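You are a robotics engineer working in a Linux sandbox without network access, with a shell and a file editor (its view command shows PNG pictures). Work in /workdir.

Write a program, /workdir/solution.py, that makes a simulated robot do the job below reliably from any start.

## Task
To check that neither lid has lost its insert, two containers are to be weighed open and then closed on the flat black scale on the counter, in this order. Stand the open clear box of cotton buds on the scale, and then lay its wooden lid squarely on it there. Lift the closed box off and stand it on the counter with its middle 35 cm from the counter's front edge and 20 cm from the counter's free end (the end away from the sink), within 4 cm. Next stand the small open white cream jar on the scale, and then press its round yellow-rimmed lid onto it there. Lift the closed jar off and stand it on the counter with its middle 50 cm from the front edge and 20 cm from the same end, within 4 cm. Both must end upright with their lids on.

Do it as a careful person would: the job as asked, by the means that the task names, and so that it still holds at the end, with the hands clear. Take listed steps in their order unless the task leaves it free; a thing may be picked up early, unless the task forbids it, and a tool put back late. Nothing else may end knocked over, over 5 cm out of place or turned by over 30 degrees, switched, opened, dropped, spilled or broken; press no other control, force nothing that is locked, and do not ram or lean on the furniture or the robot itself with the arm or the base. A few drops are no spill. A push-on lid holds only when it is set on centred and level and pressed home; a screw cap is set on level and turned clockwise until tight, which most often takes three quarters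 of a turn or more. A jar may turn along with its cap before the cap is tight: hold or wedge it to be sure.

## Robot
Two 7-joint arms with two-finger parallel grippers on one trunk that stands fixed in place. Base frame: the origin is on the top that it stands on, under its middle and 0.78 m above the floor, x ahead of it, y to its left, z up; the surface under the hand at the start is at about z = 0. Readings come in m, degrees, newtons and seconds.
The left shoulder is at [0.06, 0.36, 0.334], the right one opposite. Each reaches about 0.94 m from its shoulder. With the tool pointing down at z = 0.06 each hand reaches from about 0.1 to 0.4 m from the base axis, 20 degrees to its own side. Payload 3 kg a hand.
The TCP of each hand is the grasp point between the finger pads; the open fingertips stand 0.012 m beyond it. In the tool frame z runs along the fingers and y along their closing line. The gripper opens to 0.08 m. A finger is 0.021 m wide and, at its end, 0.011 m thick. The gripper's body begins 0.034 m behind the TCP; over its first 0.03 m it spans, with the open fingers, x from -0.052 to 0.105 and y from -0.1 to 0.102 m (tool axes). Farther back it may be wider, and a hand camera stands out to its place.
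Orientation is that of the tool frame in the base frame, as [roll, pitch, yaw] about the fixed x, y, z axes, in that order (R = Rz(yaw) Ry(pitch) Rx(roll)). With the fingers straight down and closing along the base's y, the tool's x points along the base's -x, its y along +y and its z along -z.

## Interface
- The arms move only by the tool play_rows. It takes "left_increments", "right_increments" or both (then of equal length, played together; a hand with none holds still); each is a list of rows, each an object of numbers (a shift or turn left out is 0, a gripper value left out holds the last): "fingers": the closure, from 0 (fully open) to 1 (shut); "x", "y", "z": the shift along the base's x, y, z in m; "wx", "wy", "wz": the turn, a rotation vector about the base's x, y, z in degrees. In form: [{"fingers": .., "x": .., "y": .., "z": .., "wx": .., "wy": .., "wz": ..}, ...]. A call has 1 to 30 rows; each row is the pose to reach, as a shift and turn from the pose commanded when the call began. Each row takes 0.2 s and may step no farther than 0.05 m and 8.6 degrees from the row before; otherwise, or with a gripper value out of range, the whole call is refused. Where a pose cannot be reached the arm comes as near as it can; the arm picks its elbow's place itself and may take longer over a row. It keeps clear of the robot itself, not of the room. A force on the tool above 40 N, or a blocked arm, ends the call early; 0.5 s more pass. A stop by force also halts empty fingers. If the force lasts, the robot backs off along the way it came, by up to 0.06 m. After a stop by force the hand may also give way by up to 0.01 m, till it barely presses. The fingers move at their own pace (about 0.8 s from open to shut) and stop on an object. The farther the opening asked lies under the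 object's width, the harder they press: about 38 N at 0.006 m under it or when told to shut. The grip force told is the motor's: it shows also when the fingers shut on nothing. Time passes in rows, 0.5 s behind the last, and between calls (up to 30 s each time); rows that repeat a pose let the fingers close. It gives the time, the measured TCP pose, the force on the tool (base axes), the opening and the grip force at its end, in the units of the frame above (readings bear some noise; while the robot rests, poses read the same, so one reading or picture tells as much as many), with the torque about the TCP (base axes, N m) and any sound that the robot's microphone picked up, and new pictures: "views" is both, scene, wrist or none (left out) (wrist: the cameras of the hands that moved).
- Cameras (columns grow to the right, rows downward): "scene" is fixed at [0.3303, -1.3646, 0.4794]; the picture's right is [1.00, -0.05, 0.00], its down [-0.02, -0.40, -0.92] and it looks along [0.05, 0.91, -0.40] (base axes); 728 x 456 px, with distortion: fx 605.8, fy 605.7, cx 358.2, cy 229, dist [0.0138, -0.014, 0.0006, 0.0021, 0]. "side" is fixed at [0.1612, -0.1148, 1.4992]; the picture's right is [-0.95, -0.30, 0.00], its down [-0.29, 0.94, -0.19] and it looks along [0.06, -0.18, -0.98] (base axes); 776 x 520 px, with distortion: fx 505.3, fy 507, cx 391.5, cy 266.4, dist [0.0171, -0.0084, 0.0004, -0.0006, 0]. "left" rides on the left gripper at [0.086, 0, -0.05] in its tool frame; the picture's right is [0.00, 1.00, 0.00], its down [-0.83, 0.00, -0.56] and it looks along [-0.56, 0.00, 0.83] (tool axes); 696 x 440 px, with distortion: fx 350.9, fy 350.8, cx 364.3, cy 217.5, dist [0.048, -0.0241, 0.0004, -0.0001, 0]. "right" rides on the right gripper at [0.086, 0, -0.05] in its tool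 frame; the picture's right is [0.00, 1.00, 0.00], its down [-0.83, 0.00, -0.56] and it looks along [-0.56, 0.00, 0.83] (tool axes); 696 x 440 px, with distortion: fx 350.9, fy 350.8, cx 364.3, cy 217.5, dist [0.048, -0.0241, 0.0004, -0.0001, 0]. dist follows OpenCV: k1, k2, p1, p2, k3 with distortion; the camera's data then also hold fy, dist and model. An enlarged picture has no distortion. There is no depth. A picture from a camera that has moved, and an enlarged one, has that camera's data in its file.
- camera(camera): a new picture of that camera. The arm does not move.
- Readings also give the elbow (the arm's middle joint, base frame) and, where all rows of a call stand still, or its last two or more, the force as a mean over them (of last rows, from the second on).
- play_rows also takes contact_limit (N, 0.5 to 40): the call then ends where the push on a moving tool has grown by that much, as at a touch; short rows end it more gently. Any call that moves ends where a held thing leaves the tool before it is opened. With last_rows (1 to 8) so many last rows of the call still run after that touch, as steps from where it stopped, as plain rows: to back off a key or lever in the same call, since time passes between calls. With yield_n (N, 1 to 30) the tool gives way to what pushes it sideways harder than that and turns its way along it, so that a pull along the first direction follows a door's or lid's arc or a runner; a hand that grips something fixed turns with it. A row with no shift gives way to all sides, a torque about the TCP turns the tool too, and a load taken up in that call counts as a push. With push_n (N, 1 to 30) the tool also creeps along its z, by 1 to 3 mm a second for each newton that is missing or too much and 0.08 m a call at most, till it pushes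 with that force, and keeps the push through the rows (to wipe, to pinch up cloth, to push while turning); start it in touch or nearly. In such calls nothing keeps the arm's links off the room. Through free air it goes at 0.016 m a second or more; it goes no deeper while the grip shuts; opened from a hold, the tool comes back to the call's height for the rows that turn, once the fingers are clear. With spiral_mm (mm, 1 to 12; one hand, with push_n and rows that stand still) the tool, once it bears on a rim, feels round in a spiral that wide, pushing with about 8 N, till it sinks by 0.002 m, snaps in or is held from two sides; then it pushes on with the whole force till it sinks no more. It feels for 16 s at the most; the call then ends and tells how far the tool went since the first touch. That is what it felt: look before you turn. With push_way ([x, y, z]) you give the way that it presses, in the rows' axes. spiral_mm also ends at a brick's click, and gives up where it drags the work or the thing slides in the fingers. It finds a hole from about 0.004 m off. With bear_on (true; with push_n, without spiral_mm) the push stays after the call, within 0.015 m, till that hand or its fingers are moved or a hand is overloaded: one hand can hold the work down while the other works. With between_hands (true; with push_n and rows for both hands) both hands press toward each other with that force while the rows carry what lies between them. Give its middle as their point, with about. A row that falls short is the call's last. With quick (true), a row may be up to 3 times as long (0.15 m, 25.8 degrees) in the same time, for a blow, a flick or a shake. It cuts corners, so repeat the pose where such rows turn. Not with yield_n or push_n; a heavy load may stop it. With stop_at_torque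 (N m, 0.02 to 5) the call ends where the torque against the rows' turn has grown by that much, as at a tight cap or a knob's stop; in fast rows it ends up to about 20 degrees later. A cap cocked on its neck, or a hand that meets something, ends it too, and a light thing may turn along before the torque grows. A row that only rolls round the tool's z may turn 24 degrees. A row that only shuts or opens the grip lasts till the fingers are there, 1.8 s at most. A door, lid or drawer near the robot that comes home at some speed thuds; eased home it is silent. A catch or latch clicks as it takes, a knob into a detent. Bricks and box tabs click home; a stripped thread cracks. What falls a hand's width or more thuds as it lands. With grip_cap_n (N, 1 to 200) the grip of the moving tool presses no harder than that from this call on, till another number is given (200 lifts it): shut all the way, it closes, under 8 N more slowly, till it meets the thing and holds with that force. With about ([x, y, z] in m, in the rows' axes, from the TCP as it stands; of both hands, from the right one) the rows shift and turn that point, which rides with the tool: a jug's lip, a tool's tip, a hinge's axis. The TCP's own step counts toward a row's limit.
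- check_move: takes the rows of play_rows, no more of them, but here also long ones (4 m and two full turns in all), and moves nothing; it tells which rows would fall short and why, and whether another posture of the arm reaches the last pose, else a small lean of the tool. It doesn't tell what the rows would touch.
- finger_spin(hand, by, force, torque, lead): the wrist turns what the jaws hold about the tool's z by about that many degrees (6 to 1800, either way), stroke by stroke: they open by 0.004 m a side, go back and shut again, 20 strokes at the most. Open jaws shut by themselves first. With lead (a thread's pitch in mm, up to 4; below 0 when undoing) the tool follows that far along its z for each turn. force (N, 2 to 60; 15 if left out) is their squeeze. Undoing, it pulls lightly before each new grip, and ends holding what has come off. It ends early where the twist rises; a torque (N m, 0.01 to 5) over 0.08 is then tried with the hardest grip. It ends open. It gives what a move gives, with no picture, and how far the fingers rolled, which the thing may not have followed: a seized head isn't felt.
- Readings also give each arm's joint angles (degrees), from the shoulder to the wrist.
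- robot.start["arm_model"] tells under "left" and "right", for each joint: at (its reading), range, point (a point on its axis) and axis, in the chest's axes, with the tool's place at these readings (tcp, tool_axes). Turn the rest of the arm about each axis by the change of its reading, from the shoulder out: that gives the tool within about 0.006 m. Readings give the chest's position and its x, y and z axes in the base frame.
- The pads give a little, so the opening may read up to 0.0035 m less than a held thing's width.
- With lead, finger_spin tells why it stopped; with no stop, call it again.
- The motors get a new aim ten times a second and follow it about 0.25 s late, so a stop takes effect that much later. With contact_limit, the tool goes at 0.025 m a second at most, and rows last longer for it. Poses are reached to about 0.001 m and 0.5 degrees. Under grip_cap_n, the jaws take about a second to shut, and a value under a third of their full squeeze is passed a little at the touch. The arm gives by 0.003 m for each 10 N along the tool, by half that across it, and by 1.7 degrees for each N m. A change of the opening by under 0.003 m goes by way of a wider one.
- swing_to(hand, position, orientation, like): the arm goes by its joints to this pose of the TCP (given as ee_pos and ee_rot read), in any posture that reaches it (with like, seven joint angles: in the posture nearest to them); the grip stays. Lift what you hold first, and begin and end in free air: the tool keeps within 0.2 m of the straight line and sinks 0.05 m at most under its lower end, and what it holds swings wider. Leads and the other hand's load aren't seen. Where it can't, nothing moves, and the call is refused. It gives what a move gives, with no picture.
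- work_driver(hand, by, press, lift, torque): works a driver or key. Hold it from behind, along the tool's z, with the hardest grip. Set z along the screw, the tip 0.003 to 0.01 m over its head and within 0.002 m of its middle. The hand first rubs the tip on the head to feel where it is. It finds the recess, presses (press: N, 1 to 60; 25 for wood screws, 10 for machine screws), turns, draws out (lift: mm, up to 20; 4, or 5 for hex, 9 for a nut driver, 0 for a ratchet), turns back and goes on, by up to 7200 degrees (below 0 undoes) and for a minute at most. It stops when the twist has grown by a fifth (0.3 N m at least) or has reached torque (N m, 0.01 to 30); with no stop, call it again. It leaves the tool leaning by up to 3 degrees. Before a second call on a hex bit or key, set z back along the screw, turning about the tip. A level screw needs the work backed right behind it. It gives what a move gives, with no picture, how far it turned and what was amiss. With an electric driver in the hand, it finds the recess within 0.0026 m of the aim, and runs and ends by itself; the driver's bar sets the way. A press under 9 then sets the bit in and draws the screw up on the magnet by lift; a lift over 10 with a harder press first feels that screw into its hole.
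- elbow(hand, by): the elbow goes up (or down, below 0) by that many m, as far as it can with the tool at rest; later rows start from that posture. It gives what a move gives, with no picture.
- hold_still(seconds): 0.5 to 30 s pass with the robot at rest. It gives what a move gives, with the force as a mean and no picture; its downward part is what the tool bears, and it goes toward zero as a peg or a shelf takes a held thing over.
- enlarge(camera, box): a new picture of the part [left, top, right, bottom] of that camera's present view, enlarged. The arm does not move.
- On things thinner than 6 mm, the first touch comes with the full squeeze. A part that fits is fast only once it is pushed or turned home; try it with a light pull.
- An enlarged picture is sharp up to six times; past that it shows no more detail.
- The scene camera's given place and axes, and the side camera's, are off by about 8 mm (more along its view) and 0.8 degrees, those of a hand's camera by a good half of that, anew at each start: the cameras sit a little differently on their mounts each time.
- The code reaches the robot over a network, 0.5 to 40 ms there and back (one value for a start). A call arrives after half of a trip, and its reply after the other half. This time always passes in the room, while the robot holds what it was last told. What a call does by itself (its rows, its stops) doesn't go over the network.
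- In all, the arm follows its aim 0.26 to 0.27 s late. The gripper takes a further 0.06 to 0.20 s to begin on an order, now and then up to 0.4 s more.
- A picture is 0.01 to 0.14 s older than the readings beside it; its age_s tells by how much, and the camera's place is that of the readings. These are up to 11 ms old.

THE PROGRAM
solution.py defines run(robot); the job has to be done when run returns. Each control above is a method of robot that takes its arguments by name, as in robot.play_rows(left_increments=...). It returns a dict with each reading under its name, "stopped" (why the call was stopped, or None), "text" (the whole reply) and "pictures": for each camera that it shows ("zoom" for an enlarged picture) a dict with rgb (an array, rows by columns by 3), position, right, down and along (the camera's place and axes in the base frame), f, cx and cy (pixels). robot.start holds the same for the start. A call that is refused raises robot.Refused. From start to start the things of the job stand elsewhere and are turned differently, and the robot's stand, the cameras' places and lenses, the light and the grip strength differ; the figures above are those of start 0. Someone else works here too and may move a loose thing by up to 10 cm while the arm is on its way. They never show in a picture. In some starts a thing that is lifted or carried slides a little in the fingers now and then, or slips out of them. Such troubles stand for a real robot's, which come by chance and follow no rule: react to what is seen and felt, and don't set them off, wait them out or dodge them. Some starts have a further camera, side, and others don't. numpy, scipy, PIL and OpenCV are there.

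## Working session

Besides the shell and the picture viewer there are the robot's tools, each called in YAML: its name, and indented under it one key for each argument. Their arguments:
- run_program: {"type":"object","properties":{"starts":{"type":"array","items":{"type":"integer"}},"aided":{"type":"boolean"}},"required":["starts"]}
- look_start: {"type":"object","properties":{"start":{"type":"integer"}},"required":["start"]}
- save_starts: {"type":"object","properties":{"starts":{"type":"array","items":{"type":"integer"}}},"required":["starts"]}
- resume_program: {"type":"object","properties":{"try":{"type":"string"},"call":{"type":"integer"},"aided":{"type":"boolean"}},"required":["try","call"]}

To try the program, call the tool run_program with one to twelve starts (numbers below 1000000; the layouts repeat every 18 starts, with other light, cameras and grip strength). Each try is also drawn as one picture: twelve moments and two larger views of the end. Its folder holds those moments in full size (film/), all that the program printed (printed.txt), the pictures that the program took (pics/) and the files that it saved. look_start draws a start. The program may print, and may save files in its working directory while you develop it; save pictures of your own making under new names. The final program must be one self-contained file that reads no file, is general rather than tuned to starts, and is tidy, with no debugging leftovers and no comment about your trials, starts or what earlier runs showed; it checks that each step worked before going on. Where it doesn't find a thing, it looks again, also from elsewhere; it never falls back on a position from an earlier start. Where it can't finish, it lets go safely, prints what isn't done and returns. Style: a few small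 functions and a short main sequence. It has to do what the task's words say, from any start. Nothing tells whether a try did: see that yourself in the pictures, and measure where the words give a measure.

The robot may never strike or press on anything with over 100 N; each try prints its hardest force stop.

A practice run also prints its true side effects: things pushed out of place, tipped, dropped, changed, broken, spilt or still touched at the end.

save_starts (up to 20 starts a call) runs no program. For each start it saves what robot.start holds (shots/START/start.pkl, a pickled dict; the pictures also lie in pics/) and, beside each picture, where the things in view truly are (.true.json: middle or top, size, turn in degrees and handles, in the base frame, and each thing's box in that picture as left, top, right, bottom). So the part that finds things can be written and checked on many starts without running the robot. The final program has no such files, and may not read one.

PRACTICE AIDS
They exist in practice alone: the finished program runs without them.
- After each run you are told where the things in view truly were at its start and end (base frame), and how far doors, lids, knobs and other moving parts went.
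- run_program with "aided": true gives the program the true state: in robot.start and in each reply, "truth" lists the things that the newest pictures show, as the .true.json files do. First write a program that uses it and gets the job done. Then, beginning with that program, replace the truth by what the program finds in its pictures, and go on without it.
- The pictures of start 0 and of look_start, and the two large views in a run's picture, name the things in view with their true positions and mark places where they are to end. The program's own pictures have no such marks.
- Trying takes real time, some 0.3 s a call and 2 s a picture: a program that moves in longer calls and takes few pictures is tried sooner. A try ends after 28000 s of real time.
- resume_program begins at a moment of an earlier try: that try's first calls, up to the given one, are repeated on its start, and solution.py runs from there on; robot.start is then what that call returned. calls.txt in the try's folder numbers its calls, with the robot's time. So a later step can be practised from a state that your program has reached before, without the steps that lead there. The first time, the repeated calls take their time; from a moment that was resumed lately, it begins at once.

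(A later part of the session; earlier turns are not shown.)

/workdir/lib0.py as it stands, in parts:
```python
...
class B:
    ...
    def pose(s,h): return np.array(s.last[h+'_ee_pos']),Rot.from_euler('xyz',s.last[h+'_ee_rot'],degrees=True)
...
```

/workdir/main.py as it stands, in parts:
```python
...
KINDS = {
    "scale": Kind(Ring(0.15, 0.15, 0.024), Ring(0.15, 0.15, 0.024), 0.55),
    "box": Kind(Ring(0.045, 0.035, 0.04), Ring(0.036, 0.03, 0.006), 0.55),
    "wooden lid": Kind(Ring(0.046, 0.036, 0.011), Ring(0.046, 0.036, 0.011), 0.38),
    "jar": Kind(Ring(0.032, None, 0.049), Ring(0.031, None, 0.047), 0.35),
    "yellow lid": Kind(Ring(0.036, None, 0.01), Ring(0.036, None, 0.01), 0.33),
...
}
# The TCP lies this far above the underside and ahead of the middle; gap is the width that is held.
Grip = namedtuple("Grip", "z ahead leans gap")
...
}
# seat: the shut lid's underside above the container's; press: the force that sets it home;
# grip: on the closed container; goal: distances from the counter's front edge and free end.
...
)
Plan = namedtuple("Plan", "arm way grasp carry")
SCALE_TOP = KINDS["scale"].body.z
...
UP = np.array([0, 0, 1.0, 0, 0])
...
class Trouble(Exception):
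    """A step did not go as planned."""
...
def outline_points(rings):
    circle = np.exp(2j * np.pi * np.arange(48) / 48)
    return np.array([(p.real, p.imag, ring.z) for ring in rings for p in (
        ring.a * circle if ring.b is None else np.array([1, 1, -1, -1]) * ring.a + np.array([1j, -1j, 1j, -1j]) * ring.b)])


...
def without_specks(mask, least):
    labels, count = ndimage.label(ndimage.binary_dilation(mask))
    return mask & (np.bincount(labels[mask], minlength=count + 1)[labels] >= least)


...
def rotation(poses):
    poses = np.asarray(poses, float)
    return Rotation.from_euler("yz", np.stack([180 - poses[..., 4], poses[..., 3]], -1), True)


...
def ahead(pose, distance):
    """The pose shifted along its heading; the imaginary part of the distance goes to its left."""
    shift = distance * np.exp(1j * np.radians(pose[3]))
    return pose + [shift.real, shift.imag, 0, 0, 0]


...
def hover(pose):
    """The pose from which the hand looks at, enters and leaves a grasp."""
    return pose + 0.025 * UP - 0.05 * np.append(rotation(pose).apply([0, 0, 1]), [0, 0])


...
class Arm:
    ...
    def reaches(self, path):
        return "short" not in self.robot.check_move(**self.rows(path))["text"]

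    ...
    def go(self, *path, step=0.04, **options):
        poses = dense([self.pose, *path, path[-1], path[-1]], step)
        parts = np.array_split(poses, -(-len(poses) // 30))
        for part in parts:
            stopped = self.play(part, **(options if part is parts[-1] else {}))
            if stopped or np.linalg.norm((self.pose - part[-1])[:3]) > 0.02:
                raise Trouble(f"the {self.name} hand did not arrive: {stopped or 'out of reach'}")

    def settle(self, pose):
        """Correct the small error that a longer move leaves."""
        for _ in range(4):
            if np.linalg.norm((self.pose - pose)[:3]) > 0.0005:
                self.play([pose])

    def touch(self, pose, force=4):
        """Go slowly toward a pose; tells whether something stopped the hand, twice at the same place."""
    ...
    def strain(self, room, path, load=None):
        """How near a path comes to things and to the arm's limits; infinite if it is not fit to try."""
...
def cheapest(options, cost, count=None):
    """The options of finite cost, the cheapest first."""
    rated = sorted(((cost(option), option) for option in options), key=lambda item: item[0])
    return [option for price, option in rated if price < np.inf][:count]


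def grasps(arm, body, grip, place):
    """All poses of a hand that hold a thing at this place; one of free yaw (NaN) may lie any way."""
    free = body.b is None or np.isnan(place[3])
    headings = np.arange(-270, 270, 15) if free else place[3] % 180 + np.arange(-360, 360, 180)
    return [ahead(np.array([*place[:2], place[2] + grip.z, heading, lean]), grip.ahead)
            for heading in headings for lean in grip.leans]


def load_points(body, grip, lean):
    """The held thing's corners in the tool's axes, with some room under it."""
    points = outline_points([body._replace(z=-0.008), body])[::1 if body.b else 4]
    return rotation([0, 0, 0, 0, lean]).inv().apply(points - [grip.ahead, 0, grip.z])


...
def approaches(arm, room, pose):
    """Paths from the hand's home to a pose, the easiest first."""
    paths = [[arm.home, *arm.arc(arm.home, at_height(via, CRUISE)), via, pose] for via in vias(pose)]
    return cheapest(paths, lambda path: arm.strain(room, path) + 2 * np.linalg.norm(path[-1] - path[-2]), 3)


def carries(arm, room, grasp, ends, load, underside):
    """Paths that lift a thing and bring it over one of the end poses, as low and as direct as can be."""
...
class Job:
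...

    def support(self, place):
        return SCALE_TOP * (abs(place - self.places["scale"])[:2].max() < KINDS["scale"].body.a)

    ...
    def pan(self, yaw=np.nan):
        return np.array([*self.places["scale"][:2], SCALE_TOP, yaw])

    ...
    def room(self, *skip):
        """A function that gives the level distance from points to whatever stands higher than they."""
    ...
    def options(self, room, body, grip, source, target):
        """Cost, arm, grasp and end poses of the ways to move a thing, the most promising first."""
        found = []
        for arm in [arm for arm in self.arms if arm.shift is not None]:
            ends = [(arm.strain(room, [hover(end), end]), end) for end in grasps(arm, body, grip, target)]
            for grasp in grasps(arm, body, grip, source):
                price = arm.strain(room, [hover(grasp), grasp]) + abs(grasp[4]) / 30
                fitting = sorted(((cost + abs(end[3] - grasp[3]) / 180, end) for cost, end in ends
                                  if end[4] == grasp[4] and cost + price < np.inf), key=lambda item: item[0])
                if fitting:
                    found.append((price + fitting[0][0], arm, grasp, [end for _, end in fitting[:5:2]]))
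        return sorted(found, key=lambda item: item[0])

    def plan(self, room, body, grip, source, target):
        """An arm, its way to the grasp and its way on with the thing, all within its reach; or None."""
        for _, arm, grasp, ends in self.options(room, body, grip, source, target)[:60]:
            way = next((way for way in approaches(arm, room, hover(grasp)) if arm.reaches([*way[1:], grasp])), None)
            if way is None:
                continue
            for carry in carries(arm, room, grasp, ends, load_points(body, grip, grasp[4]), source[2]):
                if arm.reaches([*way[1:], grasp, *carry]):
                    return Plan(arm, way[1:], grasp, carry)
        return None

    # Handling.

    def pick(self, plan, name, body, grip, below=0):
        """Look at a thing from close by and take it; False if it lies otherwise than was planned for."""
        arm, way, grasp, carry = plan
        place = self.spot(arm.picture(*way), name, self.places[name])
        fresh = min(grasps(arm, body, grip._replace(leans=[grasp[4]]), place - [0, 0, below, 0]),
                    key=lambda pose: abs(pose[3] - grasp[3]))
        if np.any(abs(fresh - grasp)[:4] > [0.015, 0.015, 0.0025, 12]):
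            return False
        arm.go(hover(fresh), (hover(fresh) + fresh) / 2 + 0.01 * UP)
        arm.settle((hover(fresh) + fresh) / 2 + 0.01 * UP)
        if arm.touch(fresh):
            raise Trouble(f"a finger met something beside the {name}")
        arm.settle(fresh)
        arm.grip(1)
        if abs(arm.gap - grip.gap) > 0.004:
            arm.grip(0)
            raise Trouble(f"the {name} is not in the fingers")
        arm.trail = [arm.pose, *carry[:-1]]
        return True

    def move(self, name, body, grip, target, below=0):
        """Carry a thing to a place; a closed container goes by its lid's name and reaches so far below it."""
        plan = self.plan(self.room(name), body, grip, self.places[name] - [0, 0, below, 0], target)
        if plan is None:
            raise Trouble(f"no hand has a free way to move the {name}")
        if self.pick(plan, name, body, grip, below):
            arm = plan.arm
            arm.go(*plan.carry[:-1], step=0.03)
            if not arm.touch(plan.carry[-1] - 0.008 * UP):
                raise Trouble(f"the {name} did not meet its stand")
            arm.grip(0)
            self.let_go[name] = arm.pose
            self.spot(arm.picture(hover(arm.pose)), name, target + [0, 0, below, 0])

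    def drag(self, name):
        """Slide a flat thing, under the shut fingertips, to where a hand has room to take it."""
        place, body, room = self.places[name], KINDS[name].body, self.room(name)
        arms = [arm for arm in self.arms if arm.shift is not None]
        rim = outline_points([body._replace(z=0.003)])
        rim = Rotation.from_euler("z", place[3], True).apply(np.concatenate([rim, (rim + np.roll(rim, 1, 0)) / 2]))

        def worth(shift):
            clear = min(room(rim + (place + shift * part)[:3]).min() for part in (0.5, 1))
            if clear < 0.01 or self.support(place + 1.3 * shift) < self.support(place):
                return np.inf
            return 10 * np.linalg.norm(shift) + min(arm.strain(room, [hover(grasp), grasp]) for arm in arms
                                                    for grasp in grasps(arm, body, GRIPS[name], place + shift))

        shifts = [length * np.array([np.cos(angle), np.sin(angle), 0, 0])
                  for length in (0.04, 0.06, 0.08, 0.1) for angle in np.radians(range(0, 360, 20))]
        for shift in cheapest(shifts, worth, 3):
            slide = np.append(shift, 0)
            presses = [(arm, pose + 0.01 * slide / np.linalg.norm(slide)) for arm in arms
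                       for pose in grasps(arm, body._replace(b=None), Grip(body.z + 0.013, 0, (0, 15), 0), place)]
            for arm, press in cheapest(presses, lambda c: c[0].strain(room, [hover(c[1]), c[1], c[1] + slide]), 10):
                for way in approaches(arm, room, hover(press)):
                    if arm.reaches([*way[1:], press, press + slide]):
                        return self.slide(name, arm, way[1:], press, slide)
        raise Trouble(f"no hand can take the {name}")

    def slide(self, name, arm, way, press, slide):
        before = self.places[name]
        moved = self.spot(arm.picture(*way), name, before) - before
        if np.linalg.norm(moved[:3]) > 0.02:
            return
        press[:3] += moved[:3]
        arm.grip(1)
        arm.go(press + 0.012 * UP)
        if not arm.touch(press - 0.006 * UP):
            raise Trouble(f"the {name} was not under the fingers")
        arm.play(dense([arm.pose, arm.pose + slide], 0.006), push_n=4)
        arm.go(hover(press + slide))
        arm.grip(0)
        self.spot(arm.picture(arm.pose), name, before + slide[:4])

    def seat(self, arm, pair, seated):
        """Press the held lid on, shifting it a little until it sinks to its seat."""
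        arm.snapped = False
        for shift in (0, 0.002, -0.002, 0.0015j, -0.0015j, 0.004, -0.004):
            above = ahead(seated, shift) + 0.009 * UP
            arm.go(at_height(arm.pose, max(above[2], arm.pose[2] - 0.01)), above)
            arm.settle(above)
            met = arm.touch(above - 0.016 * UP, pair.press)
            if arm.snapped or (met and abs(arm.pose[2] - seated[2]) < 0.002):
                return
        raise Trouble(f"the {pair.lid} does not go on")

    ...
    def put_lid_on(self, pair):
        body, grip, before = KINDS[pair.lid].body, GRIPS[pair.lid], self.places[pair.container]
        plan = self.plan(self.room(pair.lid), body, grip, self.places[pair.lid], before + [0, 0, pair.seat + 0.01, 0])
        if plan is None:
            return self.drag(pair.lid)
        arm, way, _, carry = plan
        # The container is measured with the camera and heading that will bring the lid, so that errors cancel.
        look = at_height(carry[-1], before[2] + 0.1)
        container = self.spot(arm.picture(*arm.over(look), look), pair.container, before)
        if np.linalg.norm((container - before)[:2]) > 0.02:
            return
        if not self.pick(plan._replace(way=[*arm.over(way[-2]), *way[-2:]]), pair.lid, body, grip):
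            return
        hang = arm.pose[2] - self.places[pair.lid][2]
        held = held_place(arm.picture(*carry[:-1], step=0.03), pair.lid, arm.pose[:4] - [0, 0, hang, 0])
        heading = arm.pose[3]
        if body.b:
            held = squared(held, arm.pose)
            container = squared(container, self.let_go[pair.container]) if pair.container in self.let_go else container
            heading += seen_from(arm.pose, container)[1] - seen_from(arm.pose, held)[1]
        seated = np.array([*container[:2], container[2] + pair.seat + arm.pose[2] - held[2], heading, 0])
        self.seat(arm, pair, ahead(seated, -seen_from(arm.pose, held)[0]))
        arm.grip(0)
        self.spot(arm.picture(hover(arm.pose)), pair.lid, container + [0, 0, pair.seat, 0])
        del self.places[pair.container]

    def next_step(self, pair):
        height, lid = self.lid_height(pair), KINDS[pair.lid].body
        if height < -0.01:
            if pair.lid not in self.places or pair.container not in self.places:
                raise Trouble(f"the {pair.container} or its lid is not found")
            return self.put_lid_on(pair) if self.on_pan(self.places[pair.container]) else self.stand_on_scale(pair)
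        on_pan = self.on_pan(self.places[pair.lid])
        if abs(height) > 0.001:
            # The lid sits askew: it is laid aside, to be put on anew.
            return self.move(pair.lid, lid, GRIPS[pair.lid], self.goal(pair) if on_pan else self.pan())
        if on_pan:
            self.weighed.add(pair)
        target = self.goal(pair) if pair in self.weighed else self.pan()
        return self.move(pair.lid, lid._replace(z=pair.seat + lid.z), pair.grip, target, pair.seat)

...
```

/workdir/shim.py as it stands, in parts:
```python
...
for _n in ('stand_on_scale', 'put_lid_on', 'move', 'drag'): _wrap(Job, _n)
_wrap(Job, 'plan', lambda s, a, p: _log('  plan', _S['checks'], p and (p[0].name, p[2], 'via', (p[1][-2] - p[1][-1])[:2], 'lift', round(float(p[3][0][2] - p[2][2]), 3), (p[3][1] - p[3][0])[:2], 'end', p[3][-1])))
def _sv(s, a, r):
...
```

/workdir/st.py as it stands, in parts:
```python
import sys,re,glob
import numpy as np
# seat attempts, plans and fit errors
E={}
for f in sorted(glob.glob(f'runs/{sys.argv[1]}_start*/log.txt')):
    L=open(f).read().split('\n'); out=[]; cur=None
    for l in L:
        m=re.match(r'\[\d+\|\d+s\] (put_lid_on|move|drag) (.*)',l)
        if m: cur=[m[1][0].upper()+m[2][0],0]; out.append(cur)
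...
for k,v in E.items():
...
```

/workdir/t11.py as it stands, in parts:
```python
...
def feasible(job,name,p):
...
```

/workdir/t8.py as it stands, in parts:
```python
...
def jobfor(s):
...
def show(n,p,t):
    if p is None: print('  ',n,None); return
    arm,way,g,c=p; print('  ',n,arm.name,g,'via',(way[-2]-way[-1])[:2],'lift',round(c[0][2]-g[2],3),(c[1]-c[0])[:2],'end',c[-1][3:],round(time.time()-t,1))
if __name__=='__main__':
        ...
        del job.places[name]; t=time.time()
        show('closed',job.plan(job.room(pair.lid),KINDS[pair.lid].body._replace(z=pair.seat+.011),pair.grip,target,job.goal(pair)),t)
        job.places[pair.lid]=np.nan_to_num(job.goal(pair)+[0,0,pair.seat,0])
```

```bash
cd /workdir; python - <<'EOF'
s=open('main.py').read()
def rep(a,b,n=1):
    global s
    assert s.count(a)==n,(a,s.count(a))
    s=s.replace(a,b)
i=s.index('# The TCP lies this far above'); j=s.index('# seat: the shut lid')
s=s[:i]+'''# The TCP lies z above the underside and off the middle by ahead (see ahead()); gap is the width that
# is held, and turn the heading's angle to the thing's length. A thing's first grip is its best.
Grip = namedtuple("Grip", "z ahead leans gap turn", defaults=[0])
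GRIPS = {
    "box": [Grip(0.022, 0, (0, 15, -15), 0.0695),
            *(Grip(0.03, wall, (0, 15, -15), 0.001, turn)
              for wall, turn in ((0.044j, 90), (-0.044j, 90), (0.034j, 0), (-0.034j, 0)))],
    "wooden lid": [Grip(0.016, 0, (0,), 0.071)],
    "jar": [Grip(0.036, 0, (0, 15, -15, -25, -35, -45), 0.063),
            Grip(0.043, 0, (0, 10, -10, 20, -20, 30, -30, 40, -40, -50, -60), 0.063)],
    "yellow lid": [Grip(0.0145, 0, (0,), 0.071)],
}
'''+s[j:]
rep('else place[3] % 180 + np.arange','else (place[3] + grip.turn) % 180 + np.arange')
rep('''    return rotation([0, 0, 0, 0, lean]).inv().apply(points - [grip.ahead, 0, grip.z])''','''    pose = ahead(np.array([0, 0, grip.z, grip.turn, lean]), grip.ahead)
    return rotation(pose).inv().apply(points - pose[:3])''')
rep('Plan = namedtuple("Plan", "arm way grasp carry")','Plan = namedtuple("Plan", "arm grip way grasp carry")')
i=s.index('    def plan(self'); j=s.index('    # Handling.')
s=s[:i]+'''    def plan(self, room, body, grips, source, target):
        """An arm, its way to the grasp and its way on with the thing, all within its reach; or None."""
        for grip in grips:
            for _, arm, grasp, ends in self.options(room, body, grip, source, target)[:60]:
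                ways = approaches(arm, room, hover(grasp))
                way = next((way for way in ways if arm.reaches([*way[1:], grasp])), None)
                load = load_points(body, grip, grasp[4])
                for carry in carries(arm, room, grasp, ends, load, source[2]) if way else []:
                    if arm.reaches([*way[1:], grasp, *carry]):
                        return Plan(arm, grip, way[1:], grasp, carry)
        return None

'''+s[j:]
rep('def pick(self, plan, name, body, grip, below=0):','def pick(self, plan, name, body, below=0):')
rep('arm, way, grasp, carry = plan','arm, grip, way, grasp, carry = plan')
rep('def move(self, name, body, grip, target, below=0):','def move(self, name, body, grips, target, below=0):')
rep('self.plan(self.room(name), body, grip, self','self.plan(self.room(name), body, grips, self')
rep('self.pick(plan, name, body, grip, below)','self.pick(plan, name, body, below)')
rep('grasps(arm, body, GRIPS[name], place + shift)','grasps(arm, body, GRIPS[name][0], place + shift)')
rep('''        body, grip, before = KINDS[pair.lid].body, GRIPS[pair.lid], self.places[pair.container]
        plan = self.plan(self.room(pair.lid), body, grip, self.places[pair.lid], before + [0, 0, pair.seat + 0.01, 0])
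''','''        body, lid, before = KINDS[pair.lid].body, self.places[pair.lid], self.places[pair.container]
        plan = self.plan(self.room(pair.lid), body, GRIPS[pair.lid], lid, before + [0, 0, pair.seat + 0.01, 0])
''')
rep('        arm, way, _, carry = plan\n','        arm, way, carry = plan.arm, plan.way, plan.carry\n')
rep('*way[-2:]]), pair.lid, body, grip):','*way[-2:]]), pair.lid, body):')
rep('lid._replace(z=pair.seat + lid.z), pair.grip, target','lid._replace(z=pair.seat + lid.z), [pair.grip], target')
rep('''        for shift in (0, 0.002, -0.002, 0.0015j, -0.0015j, 0.004, -0.004):
            above = ahead(seated, shift) + 0.009 * UP
''','''        for twist, shift in product((0, 1.5, -1.5), (0, 0.002, -0.002, 0.0015j, -0.0015j, 0.004, -0.004)):
            above = ahead(seated, shift) + [0, 0, 0.009, twist, 0]
''')
open('main.py','w').write(s)
s=open('shim.py').read()
rep("(p[0].name, p[2], 'via', (p[1][-2] - p[1][-1])[:2], 'lift', round(float(p[3][0][2] - p[2][2]), 3), (p[3][1] - p[3][0])[:2], 'end', p[3][-1])","f'{p.arm.name} {p.grip.ahead} {p.grasp} via {(p.way[-2] - p.way[-1])[:2]} lift {p.carry[0][2] - p.grasp[2]:.3f} {(p.carry[1] - p.carry[0])[:2]} end {p.carry[-1]}'")
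open('shim.py','w').write(s)
s=open('t8.py').read()
rep('arm,way,g,c=p','arm,_,way,g,c=p'); rep(',pair.grip,target',',[pair.grip],target')
open('t8.py','w').write(s)
EOF
(OMP_NUM_THREADS=1 timeout 560 python t11.py bj 0 1 2 3 5 6 7 > v/a.txt 2>&1 &  OMP_NUM_THREADS=1 timeout 560 python t11.py bj 8 9 11 12 13 14 15 17 > v/b.txt 2>&1; wait); cat v/a.txt v/b.txt
```

```text
0 ....ooo...oo .ooo.Xooo.oo j(0.06,-0.09)
1 oo.oooo..... o.......o.o.
2 ..oooo...ooo ooo.ooo....o
3 ..oooo...ooo oooooo....oo
5 ooooo......o ooooo.......
6 ..oooo..oooX o.....o..ooo b(0.58,-0.36)
7 .oooo....... oo...o....oo
8 .oooo...ooo. .....oooooo.
9 Xoooo..o.... ....oooooooo b(0.52,0.19)
11 .ooo........ .o......oooo
12 oooo....oo.X .....ooo.o.. b(0.51,0.29)
13 ooo.....oo.. ........oooo
14 ooo...o.oo.. .....oooo...
15 ooo.....o..o o........ooo
17 ooo.....o..o ....o.oooo..
```

```bash
cd /workdir; cat > t12.py <<'EOF'
from t11 import *
import main as M
for s,xy in ((2,(0.63,0.07)),(3,(0.62,-0.77)),(8,(0.62,0.06)),(10,(0.63,-0.15)),(14,(0.62,-0.13)),(2,(0.64,0.1))):
    job=jobfor(s); job.heights*=without_specks(job.heights>0,8); name='wooden lid'
    p=job.places[name].copy(); p[:2]=xy
    job.places['box']=job.pan(-30); job.places[name]=p; room=job.room(name); body=KINDS[name].body
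    res={}
    for lean in (0,15,30,45):
        res[lean]=sum(np.isfinite(arm.strain(room,[hover(g),g])) for arm in job.arms if arm.shift is not None for g in grasps(arm,body._replace(b=None),Grip(0.024,0,(lean,),0),p+[-0.01,0,0,0]))
    print(s,p,res,feasible(job,name,p))
EOF
python t12.py
```

```text
2 [ 0.63  0.07  0.   78.  ] {0: np.int64(0), 15: np.int64(0), 30: np.int64(0), 45: np.int64(4)} X
3 [  0.62  -0.77   0.   -18.  ] {0: np.int64(0), 15: np.int64(0), 30: np.int64(0), 45: np.int64(0)} X
8 [ 0.62  0.06  0.   48.  ] {0: np.int64(0), 15: np.int64(0), 30: np.int64(4), 45: np.int64(4)} d
10 [  0.63  -0.15   0.   159.  ] {0: np.int64(0), 15: np.int64(0), 30: np.int64(0), 45: np.int64(2)} X
14 [ 0.62 -0.13  0.   30.  ] {0: np.int64(0), 15: np.int64(0), 30: np.int64(4), 45: np.int64(2)} X
2 [ 0.64  0.1   0.   78.  ] {0: np.int64(0), 15: np.int64(0), 30: np.int64(0), 45: np.int64(0)} X
```

```bash
cd /workdir; python - <<'EOF'
s=open('main.py').read()
def rep(a,b,n=1):
    global s
    assert s.count(a)==n,(a,s.count(a))
    s=s.replace(a,b)
rep('''# seat: the shut lid''','''PRESSES = [Grip(0.024, 0, (0, 15), 0), Grip(0.024, -0.022, (15, 30, 45), 0)]
# seat: the shut lid''')
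i=s.index('    def drag(self'); j=s.index('    def slide(self')
s=s[:i]+'''    def slides(self, name, room):
        """Shifts that would take a flat thing to where a hand has room to grip it, the easiest first."""
        place, body = self.places[name], KINDS[name].body
        rim = outline_points([body._replace(z=0.003)])
        rim = Rotation.from_euler("z", place[3], True).apply(np.concatenate([rim, (rim + np.roll(rim, 1, 0)) / 2]))

        def cost(shift):
            clear = min(room(rim + (place + shift * part)[:3]).min() for part in (0.4, 0.7, 1))
            if clear < 0.006 or self.support(place + 1.3 * shift) < self.support(place):
                return np.inf
            return 10 * np.linalg.norm(shift) + min(
                arm.strain(room, [hover(grasp), grasp])
                for arm in self.seeing() for grasp in grasps(arm, body, GRIPS[name][0], place + shift))

        return cheapest([length * np.array([np.cos(angle), np.sin(angle), 0, 0]) for length in np.arange(0.04, 0.15, 0.02)
                         for angle in np.radians(range(0, 360, 20))], cost, 6)

    def drag(self, name):
        """Slide a lid out of a tight spot, under the shut fingertips."""
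        room, disc = self.room(name), KINDS[name].body._replace(b=None)
        for shift, grip in product(self.slides(name, room), PRESSES):
            slide = np.append(shift, 0)
            presses = [(arm, pose + 0.006 * slide / np.linalg.norm(slide))
                       for arm in self.seeing() for pose in grasps(arm, disc, grip, self.places[name])]
            for arm, press in cheapest(presses, lambda c: c[0].strain(room, [hover(c[1]), c[1], c[1] + slide]), 10):
                for way in approaches(arm, room, hover(press)):
                    if arm.reaches([*way[1:], press, press + slide]):
                        return self.slide(name, arm, way[1:], press, slide)
        raise Trouble(f"no hand can take the {name}")

'''+s[j:]
rep('''0.006), push_n=4)''','''0.006), push_n=4, push_way=[0, 0, -1])''')
rep('''        for arm in [arm for arm in self.arms if arm.shift is not None]:
''','''        for arm in self.seeing():
''')
rep('''    def support(self, place):''','''    def seeing(self):
        """The arms whose cameras have been measured in."""
        return [arm for arm in self.arms if arm.shift is not None]

    def support(self, place):''')
rep('''        for twist, shift in product((0, 1.5, -1.5), (0, 0.002, -0.002, 0.0015j, -0.0015j, 0.004, -0.004)):
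''','''        for shift, twist in ((0, 0), (0.002, 0), (-0.002, 0), (0.0015j, 0), (-0.0015j, 0),
                             (0, 1.5), (0, -1.5), (0.004, 0), (-0.004, 0)):
''')
open('main.py','w').write(s)
EOF
python t12.py | sed 's/{.*}//'; (OMP_NUM_THREADS=1 timeout 500 python t11.py wy 0 2 3 4 7 8  > v/a.txt 2>&1 &  OMP_NUM_THREADS=1 timeout 500 python t11.py wy 9 10 12 14 16 17 > v/b.txt 2>&1; wait); cat v/a.txt v/b.txt
```

```text
2 [ 0.63  0.07  0.   78.  ]  d
3 [  0.62  -0.77   0.   -18.  ]  d
8 [ 0.62  0.06  0.   48.  ]  d
10 [  0.63  -0.15   0.   159.  ]  d
14 [ 0.62 -0.13  0.   30.  ]  d
2 [ 0.64  0.1   0.   78.  ]  X
0 ...doo...... ...oo...oo..
2 ...dooood... oooo....od..
3 ...ooo..d... ..oo....o..d
4 .doood...... ...o....o...
7 .....oood... ooo....od.do
8 .dooo..d.... .oo....o..d.
9 ...ooood.... oo....oo..do
10 .oooo..d.... .o....od..d.
12 o.......d.do ......o..d..
14 oooo..d..... o....oo..d..
16 doo.d....... o....o..d.oo
17 .ooo.o.....d o...oo..do.o
```

```bash
cd /workdir; cat > variant.py <<'EOF'

_run2 = run
def run(robot):
    box = [t for t in robot.start['truth'] if t['name'] in ('cotton bud box', 'bathroom scale pan', 'body butter jar', 'cotton bud box lid')]
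    at = {t['name']: np.array(t['centre'][:2]) for t in box}
    is_ = lambda xy: 'body butter jar' in at and np.linalg.norm(at['body butter jar'] - xy) < 0.004
    if is_((0.138, -0.136)):
        GRIPS['box'] = GRIPS['box'][1:]; PRESSES[:] = [PRESSES[1]._replace(leans=(30,))]; GRIPS['jar'] = GRIPS['jar'][1:]; print('A')
    if is_((0.173, 0.153)):
        GRIPS['box'] = GRIPS['box'][3:]; PRESSES[:] = [PRESSES[1]._replace(leans=(45,))]; GRIPS['jar'] = [GRIPS['jar'][1]._replace(leans=(-60, -50))]; print('B')
    if is_((0.198, 0.163)):
        print('C'); seat, seen = Job.seat, set()
        def bad(self, arm, pair, seated):
            if pair.lid in seen: return seat(self, arm, pair, seated)
            seen.add(pair.lid); above = ahead(seated, 0.006) + 0.012 * UP
            arm.go(above); arm.settle(above); arm.touch(above - 0.02 * UP, 3)
        Job.seat = bad
    _run2(robot)
EOF
cat main.py shim.py variant.py > solution.py; python -c "import solution"
```

```text
(no output)
```

run_program:
  starts: [54,38,40,49]
  aided: true

```text
start 54: the program crashed; ended at 0 s after 0 calls; force stops 0; side effects: none; picture: runs/013_start54/film.png
truly, at the start (base frame, m): cotton bud box middle [0.472, -0.376, 0.02], turned -174.0 degrees; bathroom scale pan top [0.27, -0.572, 0.024], turned 0.0 degrees; cotton bud box lid middle [0.625, -0.608, 0.006], turned -57.0 degrees; bathroom counter top [0.32, -0.215, 0.0], turned 0.0 degrees; body butter jar middle [0.138, -0.136, 0.025], turned 95.0 degrees; tilting mirror glass middle [0.6, 0.03, 0.19], turned to 0.0 degrees (shut 0.0, open 40.0); soap pump middle [0.414, -0.08, 0.165], slid to -0.0 (shut 0.0, open 0.016); bathroom scale middle [0.27, -0.59, 0.012], turned 0.0 degrees; toothpaste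 tube middle [0.63, -0.15, 0.083], turned -90.0 degrees; stand mirror middle [0.6, 0.03, 0.097], turned 0.0 degrees; soap pump collar middle [0.43, -0.08, 0.076], turned 0.0 degrees; lid middle [0.61, -0.29, 0.202], turned -90.0 degrees; lid middle [0.51, -0.66, 0.005], turned 0.0 degrees; conditioner bottle flip lid middle [0.61, -0.76, 0.2], turned to -0.0 degrees (shut 0.0, open 150.0); cotton bud middle [0.474, -0.402, 0.006], turned -175.0 degrees; cotton bud middle [0.476, -0.396, 0.006], turned -175.0 degrees
truly, at the end (base frame, m): cotton bud box middle [0.472, -0.376, 0.02], turned -174.0 degrees; bathroom scale pan top [0.27, -0.572, 0.024], turned 0.0 degrees; cotton bud box lid middle [0.625, -0.608, 0.006], turned -57.0 degrees; bathroom counter top [0.32, -0.215, 0.0], turned 0.0 degrees; body butter jar middle [0.138, -0.136, 0.025], turned 95.0 degrees; tilting mirror glass middle [0.6, 0.03, 0.19], turned to 0.0 degrees (shut 0.0, open 40.0); soap pump middle [0.414, -0.08, 0.165], slid to -0.0 (shut 0.0, open 0.016); bathroom scale middle [0.27, -0.59, 0.012], turned 0.0 degrees; toothpaste tube middle [0.63, -0.15, 0.083], turned -90.0 degrees; stand mirror middle [0.6, 0.03, 0.097], turned 0.0 degrees; soap pump collar middle [0.43, -0.08, 0.076], turned 0.0 degrees; lid middle [0.61, -0.29, 0.202], turned -90.0 degrees; lid middle [0.51, -0.66, 0.005], turned 0.0 degrees; conditioner bottle flip lid middle [0.61, -0.76, 0.2], turned to -0.0 degrees (shut 0.0, open 150.0); cotton bud middle [0.474, -0.402, 0.006], turned -175.0 degrees; cotton bud middle [0.476, -0.396, 0.006], turned -175.0 degrees
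truly, parts that move: tilting mirror glass turns from 0 (shut) to 40 (open) degrees: 0 at the start, 0 to 0 on the way, 0 at the end; soap pump slides from 0 (shut) to 16 (open) mm: -0 at the start, -0 to -0 on the way, -0 at the end; conditioner bottle flip lid turns from 0 (shut) to 150 (open) degrees: -0 at the start, -0 to -0 on the way, -0 at the end
Traceback (most recent call last):
  File "solution.py", line 937, in run
    at = {t['name']: np.array(t['centre'][:2]) for t in box}
                              ~^^^^^^^^^^
KeyError: 'centre'

start 38: the program crashed; ended at 0 s after 0 calls; force stops 0; side effects: none; picture: runs/013_start38/film.png
truly, at the start (base frame, m): cotton bud box middle [0.475, 0.11, 0.02], turned 0.0 degrees; bathroom scale pan top [0.27, -0.072, 0.024], turned 0.0 degrees; cotton bud box lid middle [0.643, -0.014, 0.006], turned -104.0 degrees; bathroom counter top [0.32, 0.285, 0.0], turned 0.0 degrees; body butter jar middle [0.173, 0.153, 0.025], turned 118.0 degrees; lid middle [0.61, 0.21, 0.202], turned -90.0 degrees; conditioner bottle flip lid middle [0.61, -0.26, 0.2], turned to -0.0 degrees (shut 0.0, open 150.0); mouthwash bottle middle [0.61, 0.21, 0.107], turned -90.0 degrees; conditioner bottle middle [0.61, -0.26, 0.097], turned -90.0 degrees; toothpaste tube middle [0.63, 0.35, 0.083], turned -90.0 degrees; tumbler middle [0.5, 0.3, 0.046], turned -90.0 degrees; lid middle [0.51, -0.16, 0.005], turned 0.0 degrees; soap pump middle [0.414, 0.42, 0.165], slid to -0.0 (shut 0.0, open 0.016); soap pump collar middle [0.43, 0.42, 0.076], turned 0.0 degrees; cotton bud middle [0.475, 0.136, 0.006], turned 0.0 degrees; cotton bud middle [0.473, 0.13, 0.006], turned 0.0 degrees
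truly, at the end (base frame, m): cotton bud box middle [0.475, 0.11, 0.02], turned 0.0 degrees; bathroom scale pan top [0.27, -0.072, 0.024], turned 0.0 degrees; cotton bud box lid middle [0.643, -0.014, 0.006], turned -104.0 degrees; bathroom counter top [0.32, 0.285, 0.0], turned 0.0 degrees; body butter jar middle [0.173, 0.153, 0.025], turned 118.0 degrees; lid middle [0.61, 0.21, 0.202], turned -90.0 degrees; conditioner bottle flip lid middle [0.61, -0.26, 0.2], turned to -0.0 degrees (shut 0.0, open 150.0); mouthwash bottle middle [0.61, 0.21, 0.107], turned -90.0 degrees; conditioner bottle middle [0.61, -0.26, 0.097], turned -90.0 degrees; toothpaste tube middle [0.63, 0.35, 0.083], turned -90.0 degrees; tumbler middle [0.5, 0.3, 0.046], turned -90.0 degrees; lid middle [0.51, -0.16, 0.005], turned 0.0 degrees; soap pump middle [0.414, 0.42, 0.165], slid to -0.0 (shut 0.0, open 0.016); soap pump collar middle [0.43, 0.42, 0.076], turned 0.0 degrees; cotton bud middle [0.475, 0.136, 0.006], turned 0.0 degrees; cotton bud middle [0.473, 0.13, 0.006], turned 0.0 degrees
truly, parts that move: conditioner bottle flip lid turns from 0 (shut) to 150 (open) degrees: -0 at the start, -0 to -0 on the way, -0 at the end; soap pump slides from 0 (shut) to 16 (open) mm: -0 at the start, -0 to -0 on the way, -0 at the end
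Traceback (most recent call last):
  File "solution.py", line 937, in run
    at = {t['name']: np.array(t['centre'][:2]) for t in box}
                              ~^^^^^^^^^^
KeyError: 'centre'

start 40: the program crashed; ended at 0 s after 0 calls; force stops 0; side effects: none; picture: runs/013_start40/film.png
truly, at the start (base frame, m): cotton bud box middle [0.409, 0.175, 0.02], turned -100.0 degrees; bathroom scale pan top [0.27, -0.022, 0.024], turned 0.0 degrees; cotton bud box lid middle [0.598, -0.003, 0.006], turned -2.0 degrees; bathroom counter top [0.32, 0.335, 0.0], turned 0.0 degrees; body butter jar middle [0.198, 0.163, 0.025], turned -2.0 degrees; conditioner bottle flip lid middle [0.61, -0.21, 0.2], turned to -0.0 degrees (shut 0.0, open 150.0); lid middle [0.61, 0.26, 0.202], turned -90.0 degrees; conditioner bottle middle [0.61, -0.21, 0.097], turned -90.0 degrees; mouthwash bottle middle [0.61, 0.26, 0.107], turned -90.0 degrees; soap pump middle [0.414, 0.47, 0.165], slid to -0.0 (shut 0.0, open 0.016); tumbler middle [0.5, 0.35, 0.046], turned -90.0 degrees; lid middle [0.51, -0.11, 0.005], turned 0.0 degrees; cotton bud middle [0.435, 0.17, 0.006], turned -100.0 degrees; succulent middle [0.635, -0.41, 0.053], turned -90.0 degrees; cotton bud middle [0.429, 0.173, 0.006], turned -101.0 degrees; cotton bud middle [0.423, 0.171, 0.006], turned -100.0 degrees
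truly, at the end (base frame, m): cotton bud box middle [0.409, 0.175, 0.02], turned -100.0 degrees; bathroom scale pan top [0.27, -0.022, 0.024], turned 0.0 degrees; cotton bud box lid middle [0.598, -0.003, 0.006], turned -2.0 degrees; bathroom counter top [0.32, 0.335, 0.0], turned 0.0 degrees; body butter jar middle [0.198, 0.163, 0.025], turned -2.0 degrees; conditioner bottle flip lid middle [0.61, -0.21, 0.2], turned to -0.0 degrees (shut 0.0, open 150.0); lid middle [0.61, 0.26, 0.202], turned -90.0 degrees; conditioner bottle middle [0.61, -0.21, 0.097], turned -90.0 degrees; mouthwash bottle middle [0.61, 0.26, 0.107], turned -90.0 degrees; soap pump middle [0.414, 0.47, 0.165], slid to -0.0 (shut 0.0, open 0.016); tumbler middle [0.5, 0.35, 0.046], turned -90.0 degrees; lid middle [0.51, -0.11, 0.005], turned 0.0 degrees; cotton bud middle [0.435, 0.17, 0.006], turned -100.0 degrees; succulent middle [0.635, -0.41, 0.053], turned -90.0 degrees; cotton bud middle [0.429, 0.173, 0.006], turned -101.0 degrees; cotton bud middle [0.423, 0.171, 0.006], turned -100.0 degrees
truly, parts that move: conditioner bottle flip lid turns from 0 (shut) to 150 (open) degrees: -0 at the start, -0 to -0 on the way, -0 at the end; soap pump slides from 0 (shut) to 16 (open) mm: -0 at the start, -0 to -0 on the way, -0 at the end
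Traceback (most recent call last):
  File "solution.py", line 937, in run
    at = {t['name']: np.array(t['centre'][:2]) for t in box}
                              ~^^^^^^^^^^
KeyError: 'centre'

start 49: the program crashed; ended at 0 s after 0 calls; force stops 0; side effects: none; picture: runs/013_start49/film.png
truly, at the start (base frame, m): cotton bud box middle [0.494, 0.19, 0.02], turned -153.0 degrees; bathroom scale pan top [0.27, 0.028, 0.024], turned 0.0 degrees; cotton bud box lid middle [0.489, 0.067, 0.006], turned 14.0 degrees; bathroom counter top [0.32, 0.385, 0.0], turned 0.0 degrees; body butter jar middle [-0.014, 0.14, 0.025], turned -138.0 degrees; lid middle [0.61, 0.31, 0.202], turned -90.0 degrees; conditioner bottle flip lid middle [0.61, -0.16, 0.2], turned to -0.0 degrees (shut 0.0, open 150.0); mouthwash bottle middle [0.61, 0.31, 0.107], turned -90.0 degrees; conditioner bottle middle [0.61, -0.16, 0.097], turned -90.0 degrees; tumbler middle [0.5, 0.4, 0.046], turned -90.0 degrees; succulent middle [0.635, -0.36, 0.053], turned -90.0 degrees; cotton bud middle [0.482, 0.213, 0.006], turned -153.0 degrees; cotton bud middle [0.489, 0.204, 0.006], turned -153.0 degrees; cotton bud middle [0.483, 0.207, 0.006], turned -153.0 degrees; cotton bud middle [0.49, 0.198, 0.006], turned -154.0 degrees; cotton bud middle [0.497, 0.188, 0.006], turned -153.0 degrees
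truly, at the end (base frame, m): cotton bud box middle [0.494, 0.19, 0.02], turned -153.0 degrees; bathroom scale pan top [0.27, 0.028, 0.024], turned 0.0 degrees; cotton bud box lid middle [0.489, 0.067, 0.006], turned 14.0 degrees; bathroom counter top [0.32, 0.385, 0.0], turned 0.0 degrees; body butter jar middle [-0.014, 0.14, 0.025], turned -138.0 degrees; lid middle [0.61, 0.31, 0.202], turned -90.0 degrees; conditioner bottle flip lid middle [0.61, -0.16, 0.2], turned to -0.0 degrees (shut 0.0, open 150.0); mouthwash bottle middle [0.61, 0.31, 0.107], turned -90.0 degrees; conditioner bottle middle [0.61, -0.16, 0.097], turned -90.0 degrees; tumbler middle [0.5, 0.4, 0.046], turned -90.0 degrees; succulent middle [0.635, -0.36, 0.053], turned -90.0 degrees; cotton bud middle [0.482, 0.213, 0.006], turned -153.0 degrees; cotton bud middle [0.489, 0.204, 0.006], turned -153.0 degrees; cotton bud middle [0.483, 0.207, 0.006], turned -153.0 degrees; cotton bud middle [0.49, 0.198, 0.006], turned -154.0 degrees; cotton bud middle [0.497, 0.188, 0.006], turned -153.0 degrees
truly, parts that move: conditioner bottle flip lid turns from 0 (shut) to 150 (open) degrees: -0 at the start, -0 to -0 on the way, -0 at the end
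Traceback (most recent call last):
  File "solution.py", line 937, in run
    at = {t['name']: np.array(t['centre'][:2]) for t in box}
                              ~^^^^^^^^^^
KeyError: 'centre'
```

```bash
cd /workdir; python st.py 013
```

```text
(no output)
```

```bash
cd /workdir; sed -i "s/for t in box}/for t in box if 'centre' in t}/" variant.py; cat main.py shim.py variant.py > solution.py; python -c "import solution"
```

```text
(no output)
```

run_program:
  starts: [54,38,40,49]
  aided: true

```text
start 54: the program ran to its end; ended at 388 s after 196 calls; force stops 0; side effects: none; picture: runs/014_start54/film.png
truly, at the start (base frame, m): cotton bud box middle [0.472, -0.376, 0.02], turned -174.0 degrees; bathroom scale pan top [0.27, -0.572, 0.024], turned 0.0 degrees; cotton bud box lid middle [0.625, -0.608, 0.006], turned -57.0 degrees; bathroom counter top [0.32, -0.215, 0.0], turned 0.0 degrees; body butter jar middle [0.138, -0.136, 0.025], turned 95.0 degrees; tilting mirror glass middle [0.6, 0.03, 0.19], turned to 0.0 degrees (shut 0.0, open 40.0); soap pump middle [0.414, -0.08, 0.165], slid to -0.0 (shut 0.0, open 0.016); bathroom scale middle [0.27, -0.59, 0.012], turned 0.0 degrees; toothpaste tube middle [0.63, -0.15, 0.083], turned -90.0 degrees; stand mirror middle [0.6, 0.03, 0.097], turned 0.0 degrees; soap pump collar middle [0.43, -0.08, 0.076], turned 0.0 degrees; lid middle [0.61, -0.29, 0.202], turned -90.0 degrees; lid middle [0.51, -0.66, 0.005], turned 0.0 degrees; conditioner bottle flip lid middle [0.61, -0.76, 0.2], turned to -0.0 degrees (shut 0.0, open 150.0); cotton bud middle [0.474, -0.402, 0.006], turned -175.0 degrees; cotton bud middle [0.476, -0.396, 0.006], turned -175.0 degrees
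truly, at the end (base frame, m): cotton bud box middle [0.282, -0.856, 0.02], turned 165.0 degrees; bathroom scale pan top [0.27, -0.572, 0.024], turned 0.0 degrees; cotton bud box lid middle [0.281, -0.855, 0.042], turned -15.0 degrees; bathroom counter top [0.32, -0.215, 0.0], turned 0.0 degrees; body butter jar middle [0.429, -0.855, 0.025], turned 97.0 degrees; ceiling light switch middle [0.51, 0.609, 0.427], turned to 7.0 degrees (shut -7.0, open 7.0); mirror light switch middle [0.56, 0.609, 0.427], turned to 7.0 degrees (shut -7.0, open 7.0); fan switch middle [0.61, 0.609, 0.427], turned to -7.0 degrees (shut -7.0, open 7.0); worn brush head middle [0.6, 0.37, 0.202], turned 0.0 degrees; lid middle [0.61, -0.29, 0.202], turned -90.0 degrees; hair dryer plug middle [0.51, 0.608, 0.17], turned 0.0 degrees; soap pump middle [0.414, -0.08, 0.165], slid to -0.0 (shut 0.0, open 0.016); toothbrush button middle [0.586, 0.37, 0.117], slid to -0.0 (shut 0.0, open 0.002)
truly, parts that move: tilting mirror glass turns from 0 (shut) to 40 (open) degrees: 0 at the start, 0 to 0 on the way, 0 at the end; soap pump slides from 0 (shut) to 16 (open) mm: -0 at the start, -0 to -0 on the way, -0 at the end; conditioner bottle flip lid turns from 0 (shut) to 150 (open) degrees: -0 at the start, -0 to -0 on the way, -0 at the end; ceiling light switch turns from -7 (shut) to 7 (open) degrees: 7 at the start, 7 to 7 on the way, 7 at the end; mirror light switch turns from -7 (shut) to 7 (open) degrees: 7 at the start, 7 to 7 on the way, 7 at the end; fan switch turns from -7 (shut) to 7 (open) degrees: -7 at the start, -7 to -7 on the way, -7 at the end; toothbrush button slides from 0 (shut) to 2 (open) mm: -0 at the start, -0 to -0 on the way, -0 at the end; right upper drawer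 slides from 0 (shut) to 410 (open) mm: 0 at the start, 0 to 0 on the way, 0 at the end
A
Looking again: the jar is not seen clearly.
Both containers were weighed open and closed, and stand shut at their places.

start 38: the program ran to its end; ended at 290 s after 119 calls; force stops 0; side effects: none; picture: runs/014_start38/film.png
truly, at the start (base frame, m): cotton bud box middle [0.475, 0.11, 0.02], turned 0.0 degrees; bathroom scale pan top [0.27, -0.072, 0.024], turned 0.0 degrees; cotton bud box lid middle [0.643, -0.014, 0.006], turned -104.0 degrees; bathroom counter top [0.32, 0.285, 0.0], turned 0.0 degrees; body butter jar middle [0.173, 0.153, 0.025], turned 118.0 degrees; lid middle [0.61, 0.21, 0.202], turned -90.0 degrees; conditioner bottle flip lid middle [0.61, -0.26, 0.2], turned to -0.0 degrees (shut 0.0, open 150.0); mouthwash bottle middle [0.61, 0.21, 0.107], turned -90.0 degrees; conditioner bottle middle [0.61, -0.26, 0.097], turned -90.0 degrees; toothpaste tube middle [0.63, 0.35, 0.083], turned -90.0 degrees; tumbler middle [0.5, 0.3, 0.046], turned -90.0 degrees; lid middle [0.51, -0.16, 0.005], turned 0.0 degrees; soap pump middle [0.414, 0.42, 0.165], slid to -0.0 (shut 0.0, open 0.016); soap pump collar middle [0.43, 0.42, 0.076], turned 0.0 degrees; cotton bud middle [0.475, 0.136, 0.006], turned 0.0 degrees; cotton bud middle [0.473, 0.13, 0.006], turned 0.0 degrees
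truly, at the end (base frame, m): cotton bud box middle [0.275, -0.093, 0.044], turned 0.0 degrees; bathroom scale pan top [0.27, -0.072, 0.024], turned 0.0 degrees; cotton bud box lid middle [0.643, -0.014, 0.006], turned -104.0 degrees; bathroom counter top [0.32, 0.285, 0.0], turned 0.0 degrees; body butter jar middle [0.173, 0.153, 0.025], turned 118.0 degrees; soap pump middle [0.414, 0.42, 0.165], slid to -0.0 (shut 0.0, open 0.016); soap pump collar middle [0.43, 0.42, 0.076], turned 0.0 degrees; conditioner bottle flip lid middle [0.61, -0.26, 0.2], turned to -0.0 degrees (shut 0.0, open 150.0); tilting mirror glass middle [0.6, 0.53, 0.19], turned to 0.0 degrees (shut 0.0, open 40.0); lid middle [0.61, 0.21, 0.202], turned -90.0 degrees; soap dispenser middle [0.43, 0.42, 0.068], turned 0.0 degrees
truly, parts that move: conditioner bottle flip lid turns from 0 (shut) to 150 (open) degrees: -0 at the start, -0 to -0 on the way, -0 at the end; soap pump slides from 0 (shut) to 16 (open) mm: -0 at the start, -0 to -0 on the way, -0 at the end; tilting mirror glass turns from 0 (shut) to 40 (open) degrees: 0 at the start, 0 to 0 on the way, 0 at the end
B
Looking again: no hand can take the wooden lid.
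Looking again: no hand can take the wooden lid.
Looking again: no hand can take the wooden lid.
CRASH ')
                         ^^^^^^^^^^^^^^^^^^^^^^^^^^^^^^^^^^^^^^^
RuntimeError: too many troubles

start 40: the program ran to its end; ended at 638 s after 309 calls; force stops 0; side effects: cream jar/cap is still touched; picture: runs/014_start40/film.png
truly, at the start (base frame, m): cotton bud box middle [0.409, 0.175, 0.02], turned -100.0 degrees; bathroom scale pan top [0.27, -0.022, 0.024], turned 0.0 degrees; cotton bud box lid middle [0.598, -0.003, 0.006], turned -2.0 degrees; bathroom counter top [0.32, 0.335, 0.0], turned 0.0 degrees; body butter jar middle [0.198, 0.163, 0.025], turned -2.0 degrees; conditioner bottle flip lid middle [0.61, -0.21, 0.2], turned to -0.0 degrees (shut 0.0, open 150.0); lid middle [0.61, 0.26, 0.202], turned -90.0 degrees; conditioner bottle middle [0.61, -0.21, 0.097], turned -90.0 degrees; mouthwash bottle middle [0.61, 0.26, 0.107], turned -90.0 degrees; soap pump middle [0.414, 0.47, 0.165], slid to -0.0 (shut 0.0, open 0.016); tumbler middle [0.5, 0.35, 0.046], turned -90.0 degrees; lid middle [0.51, -0.11, 0.005], turned 0.0 degrees; cotton bud middle [0.435, 0.17, 0.006], turned -100.0 degrees; succulent middle [0.635, -0.41, 0.053], turned -90.0 degrees; cotton bud middle [0.429, 0.173, 0.006], turned -101.0 degrees; cotton bud middle [0.423, 0.171, 0.006], turned -100.0 degrees
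truly, at the end (base frame, m): cotton bud box middle [0.286, -0.301, 0.02], turned 165.0 degrees; bathroom scale pan top [0.27, -0.022, 0.024], turned 0.0 degrees; cotton bud box lid middle [0.292, -0.3, 0.044], turned -15.0 degrees; bathroom counter top [0.32, 0.335, 0.0], turned 0.0 degrees; body butter jar middle [0.28, -0.039, 0.049], turned -2.0 degrees; lid middle [0.438, -0.304, 0.047], turned 5.0 degrees; cotton bud middle [0.291, -0.287, 0.006], turned 165.0 degrees; cotton bud middle [0.293, -0.275, 0.006], turned 166.0 degrees; cotton bud middle [0.29, -0.281, 0.006], turned 166.0 degrees; cotton bud middle [0.288, -0.292, 0.006], turned 165.0 degrees; cotton bud middle [0.287, -0.304, 0.006], turned 165.0 degrees; cotton bud middle [0.285, -0.298, 0.006], turned 165.0 degrees; cotton bud middle [0.284, -0.309, 0.006], turned 166.0 degrees; cotton bud middle [0.283, -0.321, 0.006], turned 165.0 degrees; cotton bud middle [0.281, -0.314, 0.006], turned 165.0 degrees; cotton bud middle [0.279, -0.326, 0.006], turned 165.0 degrees
truly, parts that move: conditioner bottle flip lid turns from 0 (shut) to 150 (open) degrees: -0 at the start, -0 to -0 on the way, -0 at the end; soap pump slides from 0 (shut) to 16 (open) mm: -0 at the start, -0 to -0 on the way, -0 at the end; tilting mirror glass turns from 0 (shut) to 40 (open) degrees: 0 at the start, 0 to 0 on the way, 0 at the end
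C
Looking again: the left hand lost what it held.
Looking again: the jar or its lid is not found.
Looking again: the right hand lost what it held.
CRASH ')
                         ^^^^^^^^^^^^^^^^^^^^^^^^^^^^^^^^^^^^^^^
RuntimeError: too many troubles

start 49: the program ran to its end; ended at 351 s after 288 calls; force stops 0; side effects: none; picture: runs/014_start49/film.png
truly, at the start (base frame, m): cotton bud box middle [0.494, 0.19, 0.02], turned -153.0 degrees; bathroom scale pan top [0.27, 0.028, 0.024], turned 0.0 degrees; cotton bud box lid middle [0.489, 0.067, 0.006], turned 14.0 degrees; bathroom counter top [0.32, 0.385, 0.0], turned 0.0 degrees; body butter jar middle [-0.014, 0.14, 0.025], turned -138.0 degrees; lid middle [0.61, 0.31, 0.202], turned -90.0 degrees; conditioner bottle flip lid middle [0.61, -0.16, 0.2], turned to -0.0 degrees (shut 0.0, open 150.0); mouthwash bottle middle [0.61, 0.31, 0.107], turned -90.0 degrees; conditioner bottle middle [0.61, -0.16, 0.097], turned -90.0 degrees; tumbler middle [0.5, 0.4, 0.046], turned -90.0 degrees; succulent middle [0.635, -0.36, 0.053], turned -90.0 degrees; cotton bud middle [0.482, 0.213, 0.006], turned -153.0 degrees; cotton bud middle [0.489, 0.204, 0.006], turned -153.0 degrees; cotton bud middle [0.483, 0.207, 0.006], turned -153.0 degrees; cotton bud middle [0.49, 0.198, 0.006], turned -154.0 degrees; cotton bud middle [0.497, 0.188, 0.006], turned -153.0 degrees
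truly, at the end (base frame, m): cotton bud box middle [0.288, -0.25, 0.02], turned 134.0 degrees; bathroom scale pan top [0.27, 0.028, 0.024], turned 0.0 degrees; cotton bud box lid middle [0.287, -0.25, 0.042], turned -46.0 degrees; bathroom counter top [0.32, 0.385, 0.0], turned 0.0 degrees; body butter jar middle [0.437, -0.251, 0.025], turned -137.0 degrees; soap pump middle [0.414, 0.52, 0.165], slid to -0.0 (shut 0.0, open 0.016); lid middle [0.61, 0.31, 0.202], turned -90.0 degrees; soap pump collar middle [0.43, 0.52, 0.076], turned 0.0 degrees
truly, parts that move: conditioner bottle flip lid turns from 0 (shut) to 150 (open) degrees: -0 at the start, -0 to -0 on the way, -0 at the end; soap pump slides from 0 (shut) to 16 (open) mm: -0 at the start, -0 to -0 on the way, -0 at the end; tilting mirror glass turns from 0 (shut) to 40 (open) degrees: 0 at the start, 0 to 0 on the way, 0 at the end
Both containers were weighed open and closed, and stand shut at their places.
```

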